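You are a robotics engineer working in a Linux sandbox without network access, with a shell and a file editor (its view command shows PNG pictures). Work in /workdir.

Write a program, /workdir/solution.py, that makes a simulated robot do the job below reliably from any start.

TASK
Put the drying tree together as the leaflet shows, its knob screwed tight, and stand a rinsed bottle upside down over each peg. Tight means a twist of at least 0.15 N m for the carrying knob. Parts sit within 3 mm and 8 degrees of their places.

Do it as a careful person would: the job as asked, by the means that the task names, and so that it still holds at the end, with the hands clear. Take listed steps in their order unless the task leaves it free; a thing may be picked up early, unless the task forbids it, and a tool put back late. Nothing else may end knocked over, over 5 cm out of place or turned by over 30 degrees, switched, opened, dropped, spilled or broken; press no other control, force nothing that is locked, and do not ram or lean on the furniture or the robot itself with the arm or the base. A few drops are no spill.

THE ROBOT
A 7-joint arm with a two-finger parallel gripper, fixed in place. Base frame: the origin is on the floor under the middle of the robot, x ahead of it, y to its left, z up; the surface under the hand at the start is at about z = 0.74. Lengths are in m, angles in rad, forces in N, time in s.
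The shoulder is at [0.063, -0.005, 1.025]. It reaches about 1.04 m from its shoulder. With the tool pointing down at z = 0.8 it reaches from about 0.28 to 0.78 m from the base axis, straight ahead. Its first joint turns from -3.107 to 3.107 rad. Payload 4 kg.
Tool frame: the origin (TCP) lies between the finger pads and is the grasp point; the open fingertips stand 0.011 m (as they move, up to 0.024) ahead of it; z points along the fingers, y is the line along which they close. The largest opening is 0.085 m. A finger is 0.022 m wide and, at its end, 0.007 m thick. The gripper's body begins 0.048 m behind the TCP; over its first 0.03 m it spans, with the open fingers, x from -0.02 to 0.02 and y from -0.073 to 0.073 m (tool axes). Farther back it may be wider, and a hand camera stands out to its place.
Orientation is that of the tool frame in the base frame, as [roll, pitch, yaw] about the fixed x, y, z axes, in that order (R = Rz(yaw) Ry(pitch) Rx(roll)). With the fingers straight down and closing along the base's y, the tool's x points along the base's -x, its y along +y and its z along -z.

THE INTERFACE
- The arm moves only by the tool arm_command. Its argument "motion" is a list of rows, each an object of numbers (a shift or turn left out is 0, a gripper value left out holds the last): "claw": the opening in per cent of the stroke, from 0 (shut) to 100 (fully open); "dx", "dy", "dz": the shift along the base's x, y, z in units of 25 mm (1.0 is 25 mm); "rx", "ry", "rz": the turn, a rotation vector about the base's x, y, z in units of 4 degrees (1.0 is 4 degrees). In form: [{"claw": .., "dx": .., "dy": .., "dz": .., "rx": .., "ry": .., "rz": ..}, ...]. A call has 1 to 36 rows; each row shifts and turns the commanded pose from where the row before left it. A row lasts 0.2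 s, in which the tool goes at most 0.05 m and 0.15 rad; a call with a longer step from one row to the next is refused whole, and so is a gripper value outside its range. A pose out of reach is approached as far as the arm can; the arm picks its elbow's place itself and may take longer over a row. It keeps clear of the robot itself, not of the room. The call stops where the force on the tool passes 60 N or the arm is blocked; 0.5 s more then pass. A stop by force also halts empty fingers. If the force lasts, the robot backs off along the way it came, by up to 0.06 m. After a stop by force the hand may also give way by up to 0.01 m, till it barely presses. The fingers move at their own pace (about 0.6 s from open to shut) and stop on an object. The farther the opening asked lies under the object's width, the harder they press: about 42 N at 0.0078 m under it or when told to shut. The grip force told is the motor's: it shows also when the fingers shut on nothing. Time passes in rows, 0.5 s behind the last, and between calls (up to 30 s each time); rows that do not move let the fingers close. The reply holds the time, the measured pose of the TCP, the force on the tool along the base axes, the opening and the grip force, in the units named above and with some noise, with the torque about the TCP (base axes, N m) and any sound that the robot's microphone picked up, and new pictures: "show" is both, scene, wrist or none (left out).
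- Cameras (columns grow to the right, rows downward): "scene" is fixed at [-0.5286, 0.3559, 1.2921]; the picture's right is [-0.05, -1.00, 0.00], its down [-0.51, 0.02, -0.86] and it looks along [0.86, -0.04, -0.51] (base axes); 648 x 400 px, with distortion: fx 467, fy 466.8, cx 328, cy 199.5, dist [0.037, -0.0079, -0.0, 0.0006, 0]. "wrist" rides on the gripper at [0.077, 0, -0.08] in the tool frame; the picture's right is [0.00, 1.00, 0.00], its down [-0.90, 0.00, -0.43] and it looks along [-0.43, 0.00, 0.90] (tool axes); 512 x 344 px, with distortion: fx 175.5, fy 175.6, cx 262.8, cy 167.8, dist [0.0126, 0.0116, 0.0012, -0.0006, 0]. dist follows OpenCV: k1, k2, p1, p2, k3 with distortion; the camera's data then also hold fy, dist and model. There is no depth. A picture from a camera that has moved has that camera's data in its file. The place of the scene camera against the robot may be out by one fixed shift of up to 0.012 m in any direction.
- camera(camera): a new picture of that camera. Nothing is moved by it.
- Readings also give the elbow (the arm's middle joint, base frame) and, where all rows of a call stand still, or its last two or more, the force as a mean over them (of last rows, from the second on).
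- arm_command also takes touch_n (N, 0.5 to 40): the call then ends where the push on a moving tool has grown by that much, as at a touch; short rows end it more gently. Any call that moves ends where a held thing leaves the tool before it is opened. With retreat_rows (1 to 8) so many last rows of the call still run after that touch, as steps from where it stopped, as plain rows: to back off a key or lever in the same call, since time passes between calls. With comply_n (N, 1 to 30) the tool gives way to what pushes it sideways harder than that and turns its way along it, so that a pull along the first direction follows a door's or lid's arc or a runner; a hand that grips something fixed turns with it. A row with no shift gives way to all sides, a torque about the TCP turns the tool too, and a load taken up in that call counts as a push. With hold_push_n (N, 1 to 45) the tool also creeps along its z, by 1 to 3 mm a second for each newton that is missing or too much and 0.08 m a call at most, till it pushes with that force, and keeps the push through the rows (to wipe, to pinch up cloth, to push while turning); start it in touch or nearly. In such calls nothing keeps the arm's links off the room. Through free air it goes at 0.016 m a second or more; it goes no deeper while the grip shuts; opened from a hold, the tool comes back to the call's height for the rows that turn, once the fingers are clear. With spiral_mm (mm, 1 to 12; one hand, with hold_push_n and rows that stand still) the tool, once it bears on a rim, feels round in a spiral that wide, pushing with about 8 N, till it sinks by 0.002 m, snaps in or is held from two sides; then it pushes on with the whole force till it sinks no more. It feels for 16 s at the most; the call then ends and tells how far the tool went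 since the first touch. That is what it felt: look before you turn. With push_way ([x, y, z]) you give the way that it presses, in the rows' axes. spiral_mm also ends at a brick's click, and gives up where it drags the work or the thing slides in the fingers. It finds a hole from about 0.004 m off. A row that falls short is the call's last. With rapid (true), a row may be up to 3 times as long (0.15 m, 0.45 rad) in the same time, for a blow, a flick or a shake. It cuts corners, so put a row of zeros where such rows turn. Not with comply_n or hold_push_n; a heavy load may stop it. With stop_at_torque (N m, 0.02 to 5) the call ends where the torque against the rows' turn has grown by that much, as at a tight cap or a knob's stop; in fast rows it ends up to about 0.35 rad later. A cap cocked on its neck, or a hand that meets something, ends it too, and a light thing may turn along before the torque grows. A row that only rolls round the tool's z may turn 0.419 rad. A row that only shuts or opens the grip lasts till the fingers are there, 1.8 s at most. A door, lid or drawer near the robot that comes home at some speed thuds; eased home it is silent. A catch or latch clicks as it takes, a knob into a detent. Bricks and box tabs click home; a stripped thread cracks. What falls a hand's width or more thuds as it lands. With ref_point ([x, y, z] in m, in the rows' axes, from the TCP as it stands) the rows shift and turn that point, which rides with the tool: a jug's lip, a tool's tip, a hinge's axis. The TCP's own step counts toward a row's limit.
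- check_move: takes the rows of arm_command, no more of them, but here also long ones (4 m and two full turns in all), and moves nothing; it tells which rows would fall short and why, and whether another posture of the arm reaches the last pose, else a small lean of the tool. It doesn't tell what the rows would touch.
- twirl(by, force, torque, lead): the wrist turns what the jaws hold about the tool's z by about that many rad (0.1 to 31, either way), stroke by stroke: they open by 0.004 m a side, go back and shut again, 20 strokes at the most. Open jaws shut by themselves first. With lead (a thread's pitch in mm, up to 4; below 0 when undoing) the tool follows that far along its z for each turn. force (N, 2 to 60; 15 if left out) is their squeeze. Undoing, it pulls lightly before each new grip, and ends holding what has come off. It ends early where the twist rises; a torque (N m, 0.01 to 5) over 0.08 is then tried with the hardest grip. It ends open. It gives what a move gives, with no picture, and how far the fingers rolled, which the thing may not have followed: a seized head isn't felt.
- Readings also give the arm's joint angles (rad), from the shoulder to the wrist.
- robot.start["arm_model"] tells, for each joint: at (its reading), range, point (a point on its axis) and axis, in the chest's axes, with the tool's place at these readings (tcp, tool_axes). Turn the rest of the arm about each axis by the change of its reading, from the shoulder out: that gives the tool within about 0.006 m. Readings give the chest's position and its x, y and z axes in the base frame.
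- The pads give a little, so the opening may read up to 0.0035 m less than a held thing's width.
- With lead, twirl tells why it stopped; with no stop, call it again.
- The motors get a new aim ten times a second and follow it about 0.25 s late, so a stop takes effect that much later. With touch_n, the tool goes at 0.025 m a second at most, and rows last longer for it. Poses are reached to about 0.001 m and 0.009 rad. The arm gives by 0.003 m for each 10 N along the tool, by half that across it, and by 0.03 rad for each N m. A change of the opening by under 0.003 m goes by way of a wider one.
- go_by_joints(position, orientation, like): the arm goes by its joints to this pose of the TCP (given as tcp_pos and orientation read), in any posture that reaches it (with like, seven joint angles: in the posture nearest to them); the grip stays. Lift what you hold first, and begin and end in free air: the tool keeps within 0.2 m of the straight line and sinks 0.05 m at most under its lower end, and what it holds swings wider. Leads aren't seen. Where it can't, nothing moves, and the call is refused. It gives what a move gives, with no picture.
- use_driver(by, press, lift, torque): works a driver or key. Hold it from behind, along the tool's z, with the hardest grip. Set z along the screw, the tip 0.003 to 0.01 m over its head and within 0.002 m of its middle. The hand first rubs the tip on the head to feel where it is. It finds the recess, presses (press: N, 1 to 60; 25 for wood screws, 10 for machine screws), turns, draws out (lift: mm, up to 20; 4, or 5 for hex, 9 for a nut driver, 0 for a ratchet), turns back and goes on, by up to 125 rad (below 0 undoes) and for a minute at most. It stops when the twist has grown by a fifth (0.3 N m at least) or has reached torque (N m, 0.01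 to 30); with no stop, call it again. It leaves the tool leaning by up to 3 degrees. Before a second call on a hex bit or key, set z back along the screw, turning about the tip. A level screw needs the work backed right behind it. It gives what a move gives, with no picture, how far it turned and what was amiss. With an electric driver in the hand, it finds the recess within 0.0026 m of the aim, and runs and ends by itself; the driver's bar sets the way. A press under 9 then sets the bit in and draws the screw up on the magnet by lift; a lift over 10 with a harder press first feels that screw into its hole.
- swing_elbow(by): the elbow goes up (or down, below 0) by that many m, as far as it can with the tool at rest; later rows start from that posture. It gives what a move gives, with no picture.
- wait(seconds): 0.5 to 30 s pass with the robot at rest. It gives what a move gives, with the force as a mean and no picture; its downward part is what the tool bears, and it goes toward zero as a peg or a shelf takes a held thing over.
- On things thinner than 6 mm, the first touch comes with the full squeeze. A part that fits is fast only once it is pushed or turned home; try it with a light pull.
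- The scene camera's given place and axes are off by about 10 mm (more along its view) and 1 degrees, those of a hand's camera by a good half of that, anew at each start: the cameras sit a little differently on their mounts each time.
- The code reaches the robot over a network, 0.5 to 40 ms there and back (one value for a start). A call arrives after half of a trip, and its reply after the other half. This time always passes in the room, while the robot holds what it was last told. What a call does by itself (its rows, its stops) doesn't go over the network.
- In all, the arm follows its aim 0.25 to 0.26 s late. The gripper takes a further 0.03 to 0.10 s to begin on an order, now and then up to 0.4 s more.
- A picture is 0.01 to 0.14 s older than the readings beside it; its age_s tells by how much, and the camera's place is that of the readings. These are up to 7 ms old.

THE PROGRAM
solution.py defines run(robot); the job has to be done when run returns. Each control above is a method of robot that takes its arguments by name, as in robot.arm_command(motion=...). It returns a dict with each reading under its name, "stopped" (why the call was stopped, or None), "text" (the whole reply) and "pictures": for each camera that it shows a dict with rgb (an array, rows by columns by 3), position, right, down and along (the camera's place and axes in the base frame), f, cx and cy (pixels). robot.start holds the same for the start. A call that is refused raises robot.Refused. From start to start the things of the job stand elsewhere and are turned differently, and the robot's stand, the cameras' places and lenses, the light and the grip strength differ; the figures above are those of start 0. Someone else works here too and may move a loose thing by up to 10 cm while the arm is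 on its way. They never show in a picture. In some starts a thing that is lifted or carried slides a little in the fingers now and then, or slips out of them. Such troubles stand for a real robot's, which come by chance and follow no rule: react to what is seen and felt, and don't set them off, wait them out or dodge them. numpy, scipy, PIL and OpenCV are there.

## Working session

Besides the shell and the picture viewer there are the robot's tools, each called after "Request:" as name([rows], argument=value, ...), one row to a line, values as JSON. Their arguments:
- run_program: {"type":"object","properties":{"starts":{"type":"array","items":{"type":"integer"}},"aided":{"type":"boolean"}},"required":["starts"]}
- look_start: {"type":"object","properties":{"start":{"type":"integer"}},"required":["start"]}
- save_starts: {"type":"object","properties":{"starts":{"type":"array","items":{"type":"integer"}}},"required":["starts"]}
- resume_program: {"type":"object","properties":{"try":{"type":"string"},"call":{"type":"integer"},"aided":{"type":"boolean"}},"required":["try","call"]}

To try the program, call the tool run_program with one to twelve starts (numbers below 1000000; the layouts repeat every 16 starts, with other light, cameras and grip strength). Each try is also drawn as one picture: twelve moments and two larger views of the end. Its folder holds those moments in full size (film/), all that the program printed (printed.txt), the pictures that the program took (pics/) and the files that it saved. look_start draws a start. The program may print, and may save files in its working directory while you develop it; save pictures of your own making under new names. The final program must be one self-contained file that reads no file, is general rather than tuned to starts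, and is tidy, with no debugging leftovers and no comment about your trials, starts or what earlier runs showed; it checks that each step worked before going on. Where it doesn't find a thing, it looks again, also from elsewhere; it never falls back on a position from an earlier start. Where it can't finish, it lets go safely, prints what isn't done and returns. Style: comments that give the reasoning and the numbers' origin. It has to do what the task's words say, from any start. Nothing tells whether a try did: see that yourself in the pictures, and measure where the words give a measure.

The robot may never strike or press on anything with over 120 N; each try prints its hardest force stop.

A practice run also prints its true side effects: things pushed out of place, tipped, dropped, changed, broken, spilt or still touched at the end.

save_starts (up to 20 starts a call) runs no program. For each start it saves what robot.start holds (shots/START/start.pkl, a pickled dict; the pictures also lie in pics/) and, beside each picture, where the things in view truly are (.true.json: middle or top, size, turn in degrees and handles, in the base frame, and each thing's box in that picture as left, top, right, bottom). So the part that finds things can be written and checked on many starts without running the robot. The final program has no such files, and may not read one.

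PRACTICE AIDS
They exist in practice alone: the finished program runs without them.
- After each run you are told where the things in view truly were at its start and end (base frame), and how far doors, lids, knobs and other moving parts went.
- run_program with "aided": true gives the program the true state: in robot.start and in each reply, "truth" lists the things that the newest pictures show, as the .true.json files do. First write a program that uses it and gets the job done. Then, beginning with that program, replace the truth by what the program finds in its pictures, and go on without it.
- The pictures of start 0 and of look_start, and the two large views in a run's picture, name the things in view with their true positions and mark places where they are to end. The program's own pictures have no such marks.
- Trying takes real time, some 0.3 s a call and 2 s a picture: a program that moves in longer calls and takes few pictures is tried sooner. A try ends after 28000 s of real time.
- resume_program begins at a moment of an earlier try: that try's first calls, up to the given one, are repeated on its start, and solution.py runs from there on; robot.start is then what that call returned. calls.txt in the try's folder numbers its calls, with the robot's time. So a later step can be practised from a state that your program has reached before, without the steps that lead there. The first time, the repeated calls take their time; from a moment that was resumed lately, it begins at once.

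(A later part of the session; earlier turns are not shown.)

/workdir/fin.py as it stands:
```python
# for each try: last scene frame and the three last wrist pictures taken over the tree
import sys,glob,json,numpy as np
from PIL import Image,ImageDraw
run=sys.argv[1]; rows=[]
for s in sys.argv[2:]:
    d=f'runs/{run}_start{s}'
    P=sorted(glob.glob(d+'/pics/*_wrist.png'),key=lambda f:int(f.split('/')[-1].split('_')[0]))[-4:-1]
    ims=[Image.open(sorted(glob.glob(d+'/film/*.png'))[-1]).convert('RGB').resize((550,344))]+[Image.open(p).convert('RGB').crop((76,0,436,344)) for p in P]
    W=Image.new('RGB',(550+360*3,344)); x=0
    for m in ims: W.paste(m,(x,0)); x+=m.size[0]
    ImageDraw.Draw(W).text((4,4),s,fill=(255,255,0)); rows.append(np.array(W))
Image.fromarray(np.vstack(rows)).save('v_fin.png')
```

Request:
run_program(starts=[600000,600001,600002,600003,600004,600005,600006,600007,600012,600013,600014,600015])

```text
start 600000: the program ran to its end; ended at 903 s after 372 calls; force stops 0; side effects: none; picture: runs/035_start600000/film.png
truly, at the start (base frame, m): drip dish middle [0.311, 0.361, 0.821], turned -45.0 degrees; large peg star middle [0.203, 0.646, 0.771], turned -65.0 degrees; spacer sleeve middle [0.593, 0.169, 0.775], turned 123.0 degrees; small peg star middle [0.437, 0.526, 0.771], turned -61.0 degrees; rinsed bottle middle [-0.031, 0.601, 0.764], turned -46.0 degrees; rinsed bottle middle [0.011, 0.558, 0.764], turned -46.0 degrees; rinsed bottle middle [0.052, 0.515, 0.764], turned -46.0 degrees; rinsed bottle middle [0.094, 0.472, 0.764], turned -46.0 degrees; rinsed bottle middle [0.408, 0.157, 0.764], turned -36.0 degrees; rinsed bottle middle [0.457, 0.122, 0.764], turned -36.0 degrees; rinsed bottle middle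 [0.505, 0.086, 0.764], turned -36.0 degrees; rinsed bottle middle [0.553, 0.05, 0.764], turned -36.0 degrees; carrying knob middle [0.527, 0.267, 0.774], turned -148.0 degrees; bottle tray middle [0.031, 0.537, 0.747], turned -46.0 degrees
truly, at the end (base frame, m): drip dish middle [0.311, 0.361, 0.821], turned -45.0 degrees; large peg star middle [0.311, 0.361, 0.793], turned -43.0 degrees; spacer sleeve middle [0.311, 0.361, 0.827], turned 136.0 degrees; small peg star middle [0.311, 0.361, 0.893], turned -43.0 degrees; rinsed bottle middle [0.308, 0.447, 0.825], turned -121.0 degrees; rinsed bottle middle [0.314, 0.275, 0.825], turned 30.0 degrees; rinsed bottle middle [0.397, 0.363, 0.825], turned 32.0 degrees; rinsed bottle middle [0.342, 0.392, 0.925], turned -12.0 degrees; rinsed bottle middle [0.343, 0.331, 0.925], turned 0.0 degrees; rinsed bottle middle [0.279, 0.392, 0.925], turned -133.0 degrees; rinsed bottle middle [0.28, 0.328, 0.925], turned 19.0 degrees; rinsed bottle middle [0.226, 0.358, 0.825], turned -129.0 degrees; carrying knob middle [0.311, 0.361, 0.921], turned -145.0 degrees; bottle tray middle [0.032, 0.536, 0.747], turned -46.0 degrees
The tree and its bottles are up.

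start 600001: the program ran to its end; ended at 981 s after 398 calls; force stops 0; side effects: none; picture: runs/035_start600001/film.png
truly, at the start (base frame, m): drip dish middle [0.443, 0.279, 0.821], turned -51.0 degrees; large peg star middle [0.283, 0.683, 0.771], turned -132.0 degrees; spacer sleeve middle [0.67, 0.18, 0.775], turned 142.0 degrees; small peg star middle [0.429, 0.576, 0.771], turned -131.0 degrees; rinsed bottle middle [0.128, 0.565, 0.764], turned -44.0 degrees; rinsed bottle middle [0.171, 0.524, 0.764], turned -44.0 degrees; rinsed bottle middle [0.215, 0.483, 0.764], turned -44.0 degrees; rinsed bottle middle [0.258, 0.441, 0.764], turned -44.0 degrees; rinsed bottle middle [0.55, 0.101, 0.764], turned -44.0 degrees; rinsed bottle middle [0.593, 0.059, 0.764], turned -44.0 degrees; rinsed bottle middle [0.636, 0.017, 0.764], turned -44.0 degrees; rinsed bottle middle [0.679, -0.025, 0.764], turned -44.0 degrees; carrying knob middle [0.756, 0.052, 0.774], turned 53.0 degrees; bottle tray middle [0.614, 0.038, 0.747], turned -44.0 degrees; drying tree leaflet middle [0.81, 0.237, 0.873], turned -45.0 degrees
truly, at the end (base frame, m): drip dish middle [0.443, 0.279, 0.821], turned -51.0 degrees; large peg star middle [0.444, 0.279, 0.793], turned -141.0 degrees; spacer sleeve middle [0.443, 0.279, 0.827], turned 129.0 degrees; small peg star middle [0.443, 0.279, 0.893], turned -141.0 degrees; rinsed bottle middle [0.359, 0.288, 0.825], turned -127.0 degrees; rinsed bottle middle [0.434, 0.194, 0.825], turned 3.0 degrees; rinsed bottle middle [0.409, 0.25, 0.925], turned -94.0 degrees; rinsed bottle middle [0.416, 0.313, 0.925], turned -127.0 degrees; rinsed bottle middle [0.471, 0.245, 0.925], turned 18.0 degrees;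 rinsed bottle middle [0.477, 0.307, 0.925], turned -30.0 degrees; rinsed bottle middle [0.453, 0.364, 0.825], turned -128.0 degrees; rinsed bottle middle [0.528, 0.269, 0.825], turned 23.0 degrees; carrying knob middle [0.443, 0.279, 0.921], turned 104.0 degrees; drying tree leaflet middle [0.81, 0.237, 0.873], turned -45.0 degrees; bottle tray middle [0.614, 0.038, 0.747], turned -44.0 degrees
The tree and its bottles are up.

start 600002: the program ran to its end; ended at 889 s after 379 calls; force stops 0; side effects: none; picture: runs/035_start600002/film.png
truly, at the start (base frame, m): drip dish middle [0.402, 0.081, 0.821], turned 174.0 degrees; large peg star middle [0.577, 0.461, 0.771], turned 156.0 degrees; spacer sleeve middle [0.581, 0.059, 0.775], turned -7.0 degrees; small peg star middle [0.619, 0.241, 0.771], turned 162.0 degrees; rinsed bottle middle [0.371, 0.469, 0.764], turned -87.0 degrees; rinsed bottle middle [0.375, 0.409, 0.764], turned -87.0 degrees; rinsed bottle middle [0.377, 0.349, 0.764], turned -87.0 degrees; rinsed bottle middle [0.38, 0.289, 0.764], turned -87.0 degrees; rinsed bottle middle [0.376, -0.157, 0.764], turned -72.0 degrees; rinsed bottle middle [0.394, -0.214, 0.764], turned -72.0 degrees; rinsed bottle middle [0.413, -0.271, 0.764], turned -72.0 degrees; rinsed bottle middle [0.431, -0.328, 0.764], turned -72.0 degrees; carrying knob middle [0.678, 0.12, 0.774], turned 165.0 degrees; drying tree leaflet middle [0.641, -0.205, 0.873], turned -90.0 degrees; bottle tray middle [0.404, -0.243, 0.747], turned -72.0 degrees
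truly, at the end (base frame, m): drip dish middle [0.402, 0.081, 0.821], turned 174.0 degrees; large peg star middle [0.402, 0.082, 0.793], turned 174.0 degrees; spacer sleeve middle [0.401, 0.081, 0.827], turned -6.0 degrees; small peg star middle [0.402, 0.081, 0.893], turned 174.0 degrees; rinsed bottle middle [0.469, 0.136, 0.825], turned -172.0 degrees; rinsed bottle middle [0.337, 0.027, 0.825], turned 1.0 degrees; rinsed bottle middle [0.349, 0.149, 0.825], turned -139.0 degrees; rinsed bottle middle [0.357, 0.085, 0.925], turned -155.0 degrees; rinsed bottle middle [0.397, 0.037, 0.925], turned -6.0 degrees; rinsed bottle middle [0.406, 0.124, 0.925], turned -166.0 degrees; rinsed bottle middle [0.446, 0.077, 0.925], turned 24.0 degrees; rinsed bottle middle [0.456, 0.015, 0.825], turned 1.0 degrees; carrying knob middle [0.402, 0.081, 0.921], turned 108.0 degrees; drying tree leaflet middle [0.641, -0.205, 0.873], turned -90.0 degrees; bottle tray middle [0.404, -0.243, 0.747], turned -72.0 degrees
The tree and its bottles are up.

start 600003: the program ran to its end; ended at 1094 s after 415 calls; force stops 0; side effects: none; picture: runs/035_start600003/film.png
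truly, at the start (base frame, m): drip dish middle [0.302, 0.338, 0.821], turned -44.0 degrees; large peg star middle [0.225, 0.753, 0.771], turned 129.0 degrees; spacer sleeve middle [0.475, 0.295, 0.775], turned -66.0 degrees; small peg star middle [0.377, 0.608, 0.771], turned -82.0 degrees; rinsed bottle middle [0.042, 0.59, 0.764], turned -46.0 degrees; rinsed bottle middle [0.084, 0.547, 0.764], turned -46.0 degrees; rinsed bottle middle [0.125, 0.503, 0.764], turned -46.0 degrees; rinsed bottle middle [0.167, 0.46, 0.764], turned -46.0 degrees; rinsed bottle middle [0.434, 0.193, 0.764], turned -47.0 degrees; rinsed bottle middle [0.474, 0.149, 0.764], turned -47.0 degrees; rinsed bottle middle [0.515, 0.105, 0.764], turned -47.0 degrees; rinsed bottle middle [0.556, 0.061, 0.764], turned -47.0 degrees; carrying knob middle [0.425, 0.48, 0.774], turned -155.0 degrees; bottle tray middle [0.495, 0.127, 0.747], turned -47.0 degrees; drying tree leaflet middle [0.659, 0.308, 0.873], turned -45.0 degrees
truly, at the end (base frame, m): drip dish middle [0.302, 0.338, 0.821], turned -44.0 degrees; large peg star middle [0.302, 0.338, 0.793], turned 137.0 degrees; small peg star middle [0.302, 0.339, 0.893], turned -132.0 degrees; rinsed bottle middle [0.3, 0.424, 0.825], turned -112.0 degrees; rinsed bottle middle [0.305, 0.252, 0.825], turned 26.0 degrees; rinsed bottle middle [0.387, 0.341, 0.825], turned 31.0 degrees; rinsed bottle middle [0.332, 0.372, 0.925], turned 71.0 degrees; rinsed bottle middle [0.335, 0.309, 0.925], turned 10.0 degrees; rinsed bottle middle [0.269, 0.37, 0.925], turned -150.0 degrees; rinsed bottle middle [0.271, 0.307, 0.925], turned 2.0 degrees; rinsed bottle middle [0.217, 0.335, 0.825], turned -131.0 degrees; carrying knob middle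 [0.302, 0.338, 0.921], turned -164.0 degrees; bottle tray middle [0.495, 0.127, 0.747], turned -47.0 degrees; drying tree leaflet middle [0.659, 0.308, 0.873], turned -45.0 degrees
The tree and its bottles are up.

start 600004: the program ran to its end; ended at 930 s after 382 calls; force stops 0; side effects: none; picture: runs/035_start600004/film.png
truly, at the start (base frame, m): drip dish middle [0.4, 0.373, 0.821], turned -45.0 degrees; large peg star middle [0.289, 0.784, 0.771], turned -26.0 degrees; spacer sleeve middle [0.54, 0.507, 0.775], turned 125.0 degrees; small peg star middle [0.485, 0.629, 0.771], turned -2.0 degrees; rinsed bottle middle [0.114, 0.638, 0.764], turned -55.0 degrees; rinsed bottle middle [0.148, 0.589, 0.764], turned -55.0 degrees; rinsed bottle middle [0.183, 0.539, 0.764], turned -55.0 degrees; rinsed bottle middle [0.217, 0.49, 0.764], turned -55.0 degrees; rinsed bottle middle [0.528, 0.254, 0.764], turned -49.0 degrees; rinsed bottle middle [0.567, 0.208, 0.764], turned -49.0 degrees; rinsed bottle middle [0.607, 0.163, 0.764], turned -49.0 degrees; rinsed bottle middle [0.646, 0.117, 0.764], turned -49.0 degrees; carrying knob middle [0.744, 0.1, 0.774], turned -139.0 degrees; bottle tray middle [0.587, 0.186, 0.747], turned -49.0 degrees; drying tree leaflet middle [0.761, 0.349, 0.873], turned -43.0 degrees
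truly, at the end (base frame, m): drip dish middle [0.401, 0.373, 0.821], turned -45.0 degrees; large peg star middle [0.401, 0.374, 0.793], turned -135.0 degrees; spacer sleeve middle [0.401, 0.374, 0.827], turned 135.0 degrees; small peg star middle [0.4, 0.373, 0.893], turned -45.0 degrees; rinsed bottle middle [0.4, 0.46, 0.825], turned -127.0 degrees; rinsed bottle middle [0.401, 0.289, 0.825], turned 9.0 degrees; rinsed bottle middle [0.431, 0.404, 0.925], turned -66.0 degrees; rinsed bottle middle [0.432, 0.343, 0.925], turned 6.0 degrees; rinsed bottle middle [0.369, 0.405, 0.925], turned -107.0 degrees; rinsed bottle middle [0.369, 0.342, 0.925], turned -11.0 degrees; rinsed bottle middle [0.314, 0.375, 0.825], turned -120.0 degrees; rinsed bottle middle [0.485, 0.374, 0.825], turned 30.0 degrees; carrying knob middle [0.401, 0.373, 0.921], turned -172.0 degrees; bottle tray middle [0.587, 0.185, 0.747], turned -49.0 degrees; drying tree leaflet middle [0.761, 0.349, 0.873], turned -43.0 degrees
The tree and its bottles are up.

start 600005: the program ran to its end; ended at 923 s after 380 calls; force stops 0; side effects: none; picture: runs/035_start600005/film.png
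truly, at the start (base frame, m): drip dish middle [0.416, -0.015, 0.821], turned -92.0 degrees; large peg star middle [0.586, 0.367, 0.771], turned -93.0 degrees; spacer sleeve middle [0.605, -0.012, 0.775], turned -25.0 degrees; small peg star middle [0.652, 0.191, 0.771], turned 86.0 degrees; rinsed bottle middle [0.385, 0.401, 0.764], turned -100.0 degrees; rinsed bottle middle [0.375, 0.342, 0.764], turned -100.0 degrees; rinsed bottle middle [0.365, 0.282, 0.764], turned -100.0 degrees; rinsed bottle middle [0.355, 0.223, 0.764], turned -100.0 degrees; rinsed bottle middle [0.387, -0.19, 0.764], turned -88.0 degrees; rinsed bottle middle [0.389, -0.25, 0.764], turned -88.0 degrees; rinsed bottle middle [0.391, -0.31, 0.764], turned -88.0 degrees; rinsed bottle middle [0.393, -0.37, 0.764], turned -88.0 degrees; carrying knob middle [0.505, -0.25, 0.774], turned -80.0 degrees; bottle tray middle [0.37, 0.312, 0.747], turned -100.0 degrees
truly, at the end (base frame, m): drip dish middle [0.416, -0.015, 0.821], turned -92.0 degrees; large peg star middle [0.416, -0.015, 0.793], turned -92.0 degrees; spacer sleeve middle [0.416, -0.015, 0.827], turned -1.0 degrees; small peg star middle [0.416, -0.016, 0.893], turned 89.0 degrees; rinsed bottle middle [0.356, 0.047, 0.825], turned -168.0 degrees; rinsed bottle middle [0.46, -0.016, 0.925], turned 173.0 degrees; rinsed bottle middle [0.417, 0.03, 0.925], turned -160.0 degrees; rinsed bottle middle [0.415, -0.058, 0.925], turned -20.0 degrees; rinsed bottle middle [0.373, -0.013, 0.925], turned -48.0 degrees; rinsed bottle middle [0.352, -0.073, 0.825], turned -26.0 degrees; rinsed bottle middle [0.478, 0.043, 0.825], turned -168.0 degrees; carrying knob middle [0.416, -0.015, 0.921], turned -64.0 degrees; bottle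 tray middle [0.37, 0.312, 0.747], turned -100.0 degrees
The tree and its bottles are up.

start 600006: the program ran to its end; ended at 898 s after 374 calls; force stops 0; side effects: none; picture: runs/035_start600006/film.png
truly, at the start (base frame, m): drip dish middle [0.346, 0.467, 0.821], turned -45.0 degrees; large peg star middle [0.294, 0.777, 0.771], turned -96.0 degrees; spacer sleeve middle [0.504, 0.39, 0.775], turned 72.0 degrees; small peg star middle [0.468, 0.651, 0.771], turned -64.0 degrees; rinsed bottle middle [0.064, 0.708, 0.764], turned -58.0 degrees; rinsed bottle middle [0.095, 0.657, 0.764], turned -58.0 degrees; rinsed bottle middle [0.127, 0.606, 0.764], turned -58.0 degrees; rinsed bottle middle [0.158, 0.555, 0.764], turned -58.0 degrees; rinsed bottle middle [0.431, 0.29, 0.764], turned -44.0 degrees; rinsed bottle middle [0.474, 0.248, 0.764], turned -44.0 degrees; rinsed bottle middle [0.517, 0.207, 0.764], turned -44.0 degrees; rinsed bottle middle [0.56, 0.165, 0.764], turned -44.0 degrees; carrying knob middle [0.656, 0.088, 0.774], turned -161.0 degrees; bottle tray middle [0.495, 0.228, 0.747], turned -44.0 degrees; drying tree leaflet middle [0.704, 0.414, 0.873], turned -45.0 degrees
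truly, at the end (base frame, m): drip dish middle [0.347, 0.467, 0.821], turned -45.0 degrees; large peg star middle [0.347, 0.467, 0.793], turned -45.0 degrees; spacer sleeve middle [0.347, 0.467, 0.827], turned 45.0 degrees; small peg star middle [0.347, 0.466, 0.893], turned -45.0 degrees; rinsed bottle middle [0.348, 0.382, 0.825], turned -15.0 degrees; rinsed bottle middle [0.348, 0.552, 0.825], turned -117.0 degrees; rinsed bottle middle [0.432, 0.469, 0.825], turned 34.0 degrees; rinsed bottle middle [0.262, 0.467, 0.825], turned -113.0 degrees; rinsed bottle middle [0.377, 0.437, 0.925], turned 19.0 degrees; rinsed bottle middle [0.318, 0.497, 0.925], turned -116.0 degrees; rinsed bottle middle [0.316, 0.437, 0.925], turned 0.0 degrees; rinsed bottle middle [0.379, 0.497, 0.925], turned -48.0 degrees; carrying knob middle [0.347, 0.467, 0.921], turned -105.0 degrees; bottle tray middle [0.497, 0.226, 0.747], turned -44.0 degrees
The tree and its bottles are up.

start 600007: the program ran to its end; ended at 999 s after 380 calls; force stops 0; side effects: none; picture: runs/035_start600007/film.png
truly, at the start (base frame, m): drip dish middle [0.453, 0.361, 0.821], turned -45.0 degrees; large peg star middle [0.283, 0.715, 0.771], turned -144.0 degrees; spacer sleeve middle [0.726, -0.032, 0.775], turned -101.0 degrees; small peg star middle [0.477, 0.59, 0.771], turned 22.0 degrees; rinsed bottle middle [0.109, 0.611, 0.764], turned -46.0 degrees; rinsed bottle middle [0.151, 0.568, 0.764], turned -46.0 degrees; rinsed bottle middle [0.192, 0.524, 0.764], turned -46.0 degrees; rinsed bottle middle [0.234, 0.481, 0.764], turned -46.0 degrees; rinsed bottle middle [0.522, 0.187, 0.764], turned -47.0 degrees; rinsed bottle middle [0.563, 0.143,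 0.764], turned -47.0 degrees; rinsed bottle middle [0.603, 0.099, 0.764], turned -47.0 degrees; rinsed bottle middle [0.644, 0.055, 0.764], turned -47.0 degrees; carrying knob middle [0.7, 0.189, 0.774], turned -1.0 degrees; bottle tray middle [0.583, 0.121, 0.747], turned -47.0 degrees
truly, at the end (base frame, m): drip dish middle [0.453, 0.36, 0.821], turned -45.0 degrees; large peg star middle [0.453, 0.36, 0.793], turned -135.0 degrees; spacer sleeve middle [0.453, 0.36, 0.827], turned -46.0 degrees; small peg star middle [0.453, 0.36, 0.893], turned 45.0 degrees; rinsed bottle middle [0.538, 0.362, 0.825], turned 31.0 degrees; rinsed bottle middle [0.368, 0.36, 0.825], turned -112.0 degrees; rinsed bottle middle [0.485, 0.392, 0.925], turned -60.0 degrees; rinsed bottle middle [0.483, 0.33, 0.925], turned 9.0 degrees; rinsed bottle middle [0.424, 0.391, 0.925], turned -97.0 degrees; rinsed bottle middle [0.421, 0.332, 0.925], turned -7.0 degrees; rinsed bottle middle [0.452, 0.275, 0.825], turned -6.0 degrees; rinsed bottle middle [0.452, 0.445, 0.825], turned -118.0 degrees; carrying knob middle [0.453, 0.36, 0.921], turned 18.0 degrees; bottle tray middle [0.583, 0.121, 0.747], turned -47.0 degrees
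The tree and its bottles are up.

start 600012: the program ran to its end; ended at 967 s after 386 calls; force stops 0; side effects: none; picture: runs/035_start600012/film.png
truly, at the start (base frame, m): drip dish middle [0.382, 0.29, 0.821], turned -45.0 degrees; large peg star middle [0.257, 0.674, 0.771], turned -51.0 degrees; spacer sleeve middle [0.594, 0.15, 0.775], turned 141.0 degrees; small peg star middle [0.406, 0.576, 0.771], turned 126.0 degrees; rinsed bottle middle [0.097, 0.526, 0.764], turned -54.0 degrees; rinsed bottle middle [0.132, 0.478, 0.764], turned -54.0 degrees; rinsed bottle middle [0.168, 0.429, 0.764], turned -54.0 degrees; rinsed bottle middle [0.203, 0.381, 0.764], turned -54.0 degrees; rinsed bottle middle [0.476, 0.114, 0.764], turned -49.0 degrees; rinsed bottle middle [0.515, 0.069, 0.764], turned -49.0 degrees; rinsed bottle middle [0.555, 0.024, 0.764], turned -49.0 degrees; rinsed bottle middle [0.594, -0.022, 0.764], turned -49.0 degrees; carrying knob middle [0.356, 0.11, 0.774], turned 151.0 degrees; drying tree leaflet middle [0.739, 0.237, 0.873], turned -45.0 degrees; bottle tray middle [0.535, 0.046, 0.747], turned -49.0 degrees; bottle tray middle [0.15, 0.454, 0.747], turned -54.0 degrees
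truly, at the end (base frame, m): drip dish middle [0.382, 0.29, 0.821], turned -45.0 degrees; large peg star middle [0.382, 0.29, 0.793], turned -44.0 degrees; spacer sleeve middle [0.383, 0.29, 0.827], turned 135.0 degrees; small peg star middle [0.382, 0.289, 0.893], turned 135.0 degrees; rinsed bottle middle [0.466, 0.292, 0.825], turned 30.0 degrees; rinsed bottle middle [0.383, 0.204, 0.825], turned 18.0 degrees; rinsed bottle middle [0.35, 0.259, 0.925], turned 32.0 degrees; rinsed bottle middle [0.35, 0.321, 0.925], turned -112.0 degrees; rinsed bottle middle [0.413, 0.258, 0.925], turned 8.0 degrees; rinsed bottle middle [0.413, 0.321, 0.925], turned -9.0 degrees; rinsed bottle middle [0.38, 0.376, 0.825], turned -142.0 degrees; rinsed bottle middle [0.297, 0.289, 0.825], turned -119.0 degrees; carrying knob middle [0.382, 0.29, 0.921], turned 174.0 degrees; drying tree leaflet middle [0.739, 0.237, 0.873], turned -45.0 degrees; bottle tray middle [0.535, 0.046, 0.747], turned -49.0 degrees
The tree and its bottles are up.

start 600013: the program ran to its end; ended at 914 s after 375 calls; force stops 0; side effects: none; picture: runs/035_start600013/film.png
truly, at the start (base frame, m): drip dish middle [0.398, -0.034, 0.821], turned -90.0 degrees; large peg star middle [0.584, 0.294, 0.771], turned -46.0 degrees; spacer sleeve middle [0.503, -0.185, 0.775], turned -172.0 degrees; small peg star middle [0.611, 0.038, 0.771], turned 13.0 degrees; rinsed bottle middle [0.348, 0.383, 0.764], turned -90.0 degrees; rinsed bottle middle [0.348, 0.323, 0.764], turned -90.0 degrees; rinsed bottle middle [0.348, 0.263, 0.764], turned -90.0 degrees; rinsed bottle middle [0.349, 0.203, 0.764], turned -90.0 degrees; rinsed bottle middle [0.368, -0.21, 0.764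], turned -90.0 degrees; rinsed bottle middle [0.368, -0.27, 0.764], turned -90.0 degrees; rinsed bottle middle [0.368, -0.33, 0.764], turned -90.0 degrees; rinsed bottle middle [0.368, -0.39, 0.764], turned -90.0 degrees; carrying knob middle [0.488, -0.36, 0.774], turned 62.0 degrees; bottle tray middle [0.368, -0.3, 0.747], turned -90.0 degrees; drying tree leaflet middle [0.632, -0.282, 0.873], turned -90.0 degrees
truly, at the end (base frame, m): drip dish middle [0.399, -0.033, 0.821], turned -90.0 degrees; large peg star middle [0.399, -0.034, 0.793], turned -92.0 degrees; spacer sleeve middle [0.398, -0.033, 0.827], turned 179.0 degrees; small peg star middle [0.399, -0.033, 0.893], turned -1.0 degrees; rinsed bottle middle [0.339, 0.03, 0.825], turned -171.0 degrees; rinsed bottle middle [0.336, -0.091, 0.825], turned -7.0 degrees; rinsed bottle middle [0.354, -0.033, 0.925], turned -143.0 degrees; rinsed bottle middle [0.398, 0.01, 0.925], turned -148.0 degrees; rinsed bottle middle [0.4, -0.077, 0.925], turned -11.0 degrees; rinsed bottle middle [0.443, -0.034, 0.925], turned 154.0 degrees; rinsed bottle middle [0.462, 0.025, 0.825], turned 175.0 degrees; rinsed bottle middle [0.456, -0.097, 0.825], turned -10.0 degrees; carrying knob middle [0.399, -0.033, 0.921], turned 31.0 degrees; bottle tray middle [0.368, -0.302, 0.747], turned -90.0 degrees; drying tree leaflet middle [0.632, -0.282, 0.873], turned -90.0 degrees
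The tree and its bottles are up.

start 600014: the program ran to its end; ended at 1069 s after 443 calls; force stops 0; side effects: none; picture: runs/035_start600014/film.png
truly, at the start (base frame, m): drip dish middle [0.344, 0.436, 0.821], turned -42.0 degrees; large peg star middle [0.213, 0.833, 0.771], turned 85.0 degrees; spacer sleeve middle [0.642, 0.255, 0.775], turned 78.0 degrees; small peg star middle [0.457, 0.69, 0.771], turned 176.0 degrees; rinsed bottle middle [0.018, 0.72, 0.764], turned -52.0 degrees; rinsed bottle middle [0.055, 0.673, 0.764], turned -52.0 degrees; rinsed bottle middle [0.092, 0.626, 0.764], turned -52.0 degrees; rinsed bottle middle [0.129, 0.579, 0.764], turned -52.0 degrees; rinsed bottle middle [0.473, 0.267, 0.764], turned -50.0 degrees; rinsed bottle middle [0.511, 0.221, 0.764], turned -50.0 degrees; rinsed bottle middle [0.55, 0.175, 0.764], turned -50.0 degrees; rinsed bottle middle [0.588, 0.13, 0.764], turned -50.0 degrees; carrying knob middle [0.579, 0.335, 0.774], turned 26.0 degrees; bottle tray middle [0.531, 0.198, 0.747], turned -50.0 degrees; drying tree leaflet middle [0.704, 0.414, 0.873], turned -45.0 degrees
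truly, at the end (base frame, m): drip dish middle [0.344, 0.436, 0.821], turned -42.0 degrees; large peg star middle [0.344, 0.435, 0.793], turned 139.0 degrees; spacer sleeve middle [0.344, 0.435, 0.827], turned 49.0 degrees; small peg star middle [0.344, 0.435, 0.893], turned 139.0 degrees; rinsed bottle middle [0.351, 0.348, 0.825], turned -4.0 degrees; rinsed bottle middle [0.337, 0.521, 0.825], turned -107.0 degrees; rinsed bottle middle [0.43, 0.441, 0.825], turned 50.0 degrees; rinsed bottle middle [0.259, 0.429, 0.825], turned -95.0 degrees; rinsed bottle middle [0.376, 0.406, 0.925], turned 18.0 degrees; rinsed bottle middle [0.309, 0.463, 0.925], turned -116.0 degrees; rinsed bottle middle [0.315, 0.401, 0.925], turned 4.0 degrees; rinsed bottle middle [0.371, 0.467, 0.925], turned -44.0 degrees; carrying knob middle [0.344, 0.436, 0.921], turned 39.0 degrees; bottle tray middle [0.53, 0.199, 0.747], turned -50.0 degrees
The tree and its bottles are up.

start 600015: the program ran to its end; ended at 910 s after 382 calls; force stops 0; side effects: none; picture: runs/035_start600015/film.png
truly, at the start (base frame, m): drip dish middle [0.403, -0.131, 0.821], turned -86.0 degrees; large peg star middle [0.624, 0.261, 0.771], turned -76.0 degrees; spacer sleeve middle [0.488, -0.352, 0.775], turned 72.0 degrees; small peg star middle [0.625, 0.065, 0.771], turned -180.0 degrees; rinsed bottle middle [0.422, 0.249, 0.764], turned -88.0 degrees; rinsed bottle middle [0.424, 0.189, 0.764], turned -88.0 degrees; rinsed bottle middle [0.426, 0.129, 0.764], turned -88.0 degrees; rinsed bottle middle [0.428, 0.069, 0.764], turned -88.0 degrees; rinsed bottle middle [0.368, -0.31, 0.764], turned -90.0 degrees; rinsed bottle middle [0.368, -0.37, 0.764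], turned -90.0 degrees; rinsed bottle middle [0.368, -0.43, 0.764], turned -90.0 degrees; rinsed bottle middle [0.368, -0.49, 0.764], turned -90.0 degrees; bottle tray middle [0.425, 0.159, 0.747], turned -88.0 degrees
truly, at the end (base frame, m): drip dish middle [0.403, -0.131, 0.821], turned -86.0 degrees; large peg star middle [0.403, -0.131, 0.793], turned -87.0 degrees; spacer sleeve middle [0.403, -0.131, 0.827], turned 94.0 degrees; small peg star middle [0.403, -0.131, 0.893], turned -176.0 degrees; rinsed bottle middle [0.345, -0.195, 0.825], turned -33.0 degrees; rinsed bottle middle [0.359, -0.132, 0.925], turned -26.0 degrees; rinsed bottle middle [0.406, -0.174, 0.925], turned -19.0 degrees; rinsed bottle middle [0.4, -0.087, 0.925], turned -162.0 degrees; rinsed bottle middle [0.447, -0.128, 0.925], turned 152.0 degrees; rinsed bottle middle [0.458, -0.068, 0.825], turned 159.0 degrees; rinsed bottle middle [0.336, -0.075, 0.825], turned 169.0 degrees; rinsed bottle middle [0.467, -0.187, 0.825], turned -13.0 degrees; carrying knob middle [0.403, -0.131, 0.921], turned 107.0 degrees; bottle tray middle [0.425, 0.157, 0.747], turned -89.0 degrees
The tree and its bottles are up.
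```

```bash
cd /workdir; cat > m35.py <<'E'
import numpy as np
D={
600000:[(311,361,-45),(311,361,-43),(311,361,136),(311,361,-43),(311,361),[(308,447),(314,275),(397,363),(226,358)],[(342,392),(343,331),(279,392),(280,328)]],
600001:[(443,279,-51),(444,279,-141),(443,279,129),(443,279,-141),(443,279),[(359,288),(434,194),(453,364),(528,269)],[(409,250),(416,313),(471,245),(477,307)]],
600002:[(402,81,174),(402,82,174),(401,81,-6),(402,81,174),(402,81),[(469,136),(337,27),(349,149),(456,15)],[(357,85),(397,37),(406,124),(446,77)]],
600003:[(302,338,-44),(302,338,137),None,(302,339,-132),(302,338),[(300,424),(305,252),(387,341),(217,335)],[(332,372),(335,309),(269,370),(271,307)]],
600004:[(401,373,-45),(401,374,-135),(401,374,135),(400,373,-45),(401,373),[(400,460),(401,289),(314,375),(485,374)],[(431,404),(432,343),(369,405),(369,342)]],
600005:[(416,-15,-92),(416,-15,-92),(416,-15,-1),(416,-16,89),(416,-15),[(356,47),(352,-73),(478,43)],[(460,-16),(417,30),(415,-58),(373,-13)]],
600006:[(347,467,-45),(347,467,-45),(347,467,45),(347,466,-45),(347,467),[(348,382),(348,552),(432,469),(262,467)],[(377,437),(318,497),(316,437),(379,497)]],
600007:[(453,360,-45),(453,360,-135),(453,360,-46),(453,360,45),(453,360),[(538,362),(368,360),(452,275),(452,445)],[(485,392),(483,330),(424,391),(421,332)]],
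600012:[(382,290,-45),(382,290,-44),(383,290,135),(382,289,135),(382,290),[(466,292),(383,204),(380,376),(297,289)],[(350,259),(350,321),(413,258),(413,321)]],
600013:[(399,-33,-90),(399,-34,-92),(398,-33,179),(399,-33,-1),(399,-33),[(339,30),(336,-91),(462,25),(456,-97)],[(354,-33),(398,10),(400,-77),(443,-34)]],
600014:[(344,436,-42),(344,435,139),(344,435,49),(344,435,139),(344,436),[(351,348),(337,521),(430,441),(259,429)],[(376,406),(309,463),(315,401),(371,467)]],
600015:[(403,-131,-86),(403,-131,-87),(403,-131,94),(403,-131,-176),(403,-131),[(345,-195),(458,-68),(336,-75),(467,-187)],[(359,-132),(406,-174),(400,-87),(447,-128)]],
}
exec(open('m33.py').read().split('}\n',1)[1])
E
python3 m35.py; for d in runs/035_start*; do echo $d: $(cat $d/printed.txt | tr '\n' '|'); done; python3 fin.py 035 600000 600003 600005 600014
```

```text
600000 ['0.0/2', '0.0/1', '0.0/2'] knob 0.0 to own peg [0.1 0.1 1.  0.9 1.5 0.2 1.  1.3] max to nominal 3.2
600001 ['1.0/0', '0.0/0', '0.0/0'] knob 0.0 to own peg [0.5 1.1 0.5 1.8 1.3 0.7 0.4 0.4] max to nominal 1.5
600002 ['1.0/0', '1.0/0', '0.0/0'] knob 0.0 to own peg [0.2 2.  1.1 0.2 1.4 0.5 1.  0.6] max to nominal 1.8
600003 ['0.0/1', 'hidden', '1.0/2'] knob 0.0 to own peg [1.  0.1 0.9 0.9 0.6 0.6 1.6 1.7] max to nominal 2.4
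600004 ['1.0/0', '1.0/0', '1.0/0'] knob 0.0 to own peg [1.  1.  1.4 2.  0.2 1.4 0.9 0.2] max to nominal 2.2
600005 ['0.0/0', '0.0/1', '1.0/1'] knob 0.0 to own peg [1.6 1.3 1.1 0.8 2.  2.  2.4] max to nominal 1.6
600006 ['0.0/0', '0.0/0', '1.0/0'] knob 0.0 to own peg [1.4 1.4 2.2 1.  2.4 2.1 2.1 0.9] max to nominal 2.4
600007 ['0.0/0', '0.0/-1', '0.0/0'] knob 0.0 to own peg [2.2 1.  1.4 1.4 1.3 1.6 2.1 3.2] max to nominal 3.2
600012 ['0.0/1', '1.0/0', '1.0/0'] knob 0.0 to own peg [2.  0.5 0.5 1.1 1.4 1.3 0.2 0.9] max to nominal 2.8
600013 ['1.0/-2', '1.0/-1', '0.0/-1'] knob 0.0 to own peg [1.7 1.7 0.4 1.7 1.3 2.  1.8 0.2] max to nominal 5.0
600014 ['1.0/1', '1.0/1', '1.0/1'] knob 0.0 to own peg [1.6 1.  0.2 0.8 1.2 2.  0.8 2.2] max to nominal 3.4
600015 ['0.0/-1', '0.0/0', '0.0/0'] knob 0.0 to own peg [0.5 2.7 3.5 1.5 2.1 0.9 0.1 0.1] max to nominal 2.4
runs/035_start600000: The tree and its bottles are up.|
runs/035_start600001: The tree and its bottles are up.|
runs/035_start600002: The tree and its bottles are up.|
runs/035_start600003: The tree and its bottles are up.|
runs/035_start600004: The tree and its bottles are up.|
runs/035_start600005: The tree and its bottles are up.|
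runs/035_start600006: The tree and its bottles are up.|
runs/035_start600007: The tree and its bottles are up.|
runs/035_start600012: The tree and its bottles are up.|
runs/035_start600013: The tree and its bottles are up.|
runs/035_start600014: The tree and its bottles are up.|
runs/035_start600015: The tree and its bottles are up.|
```

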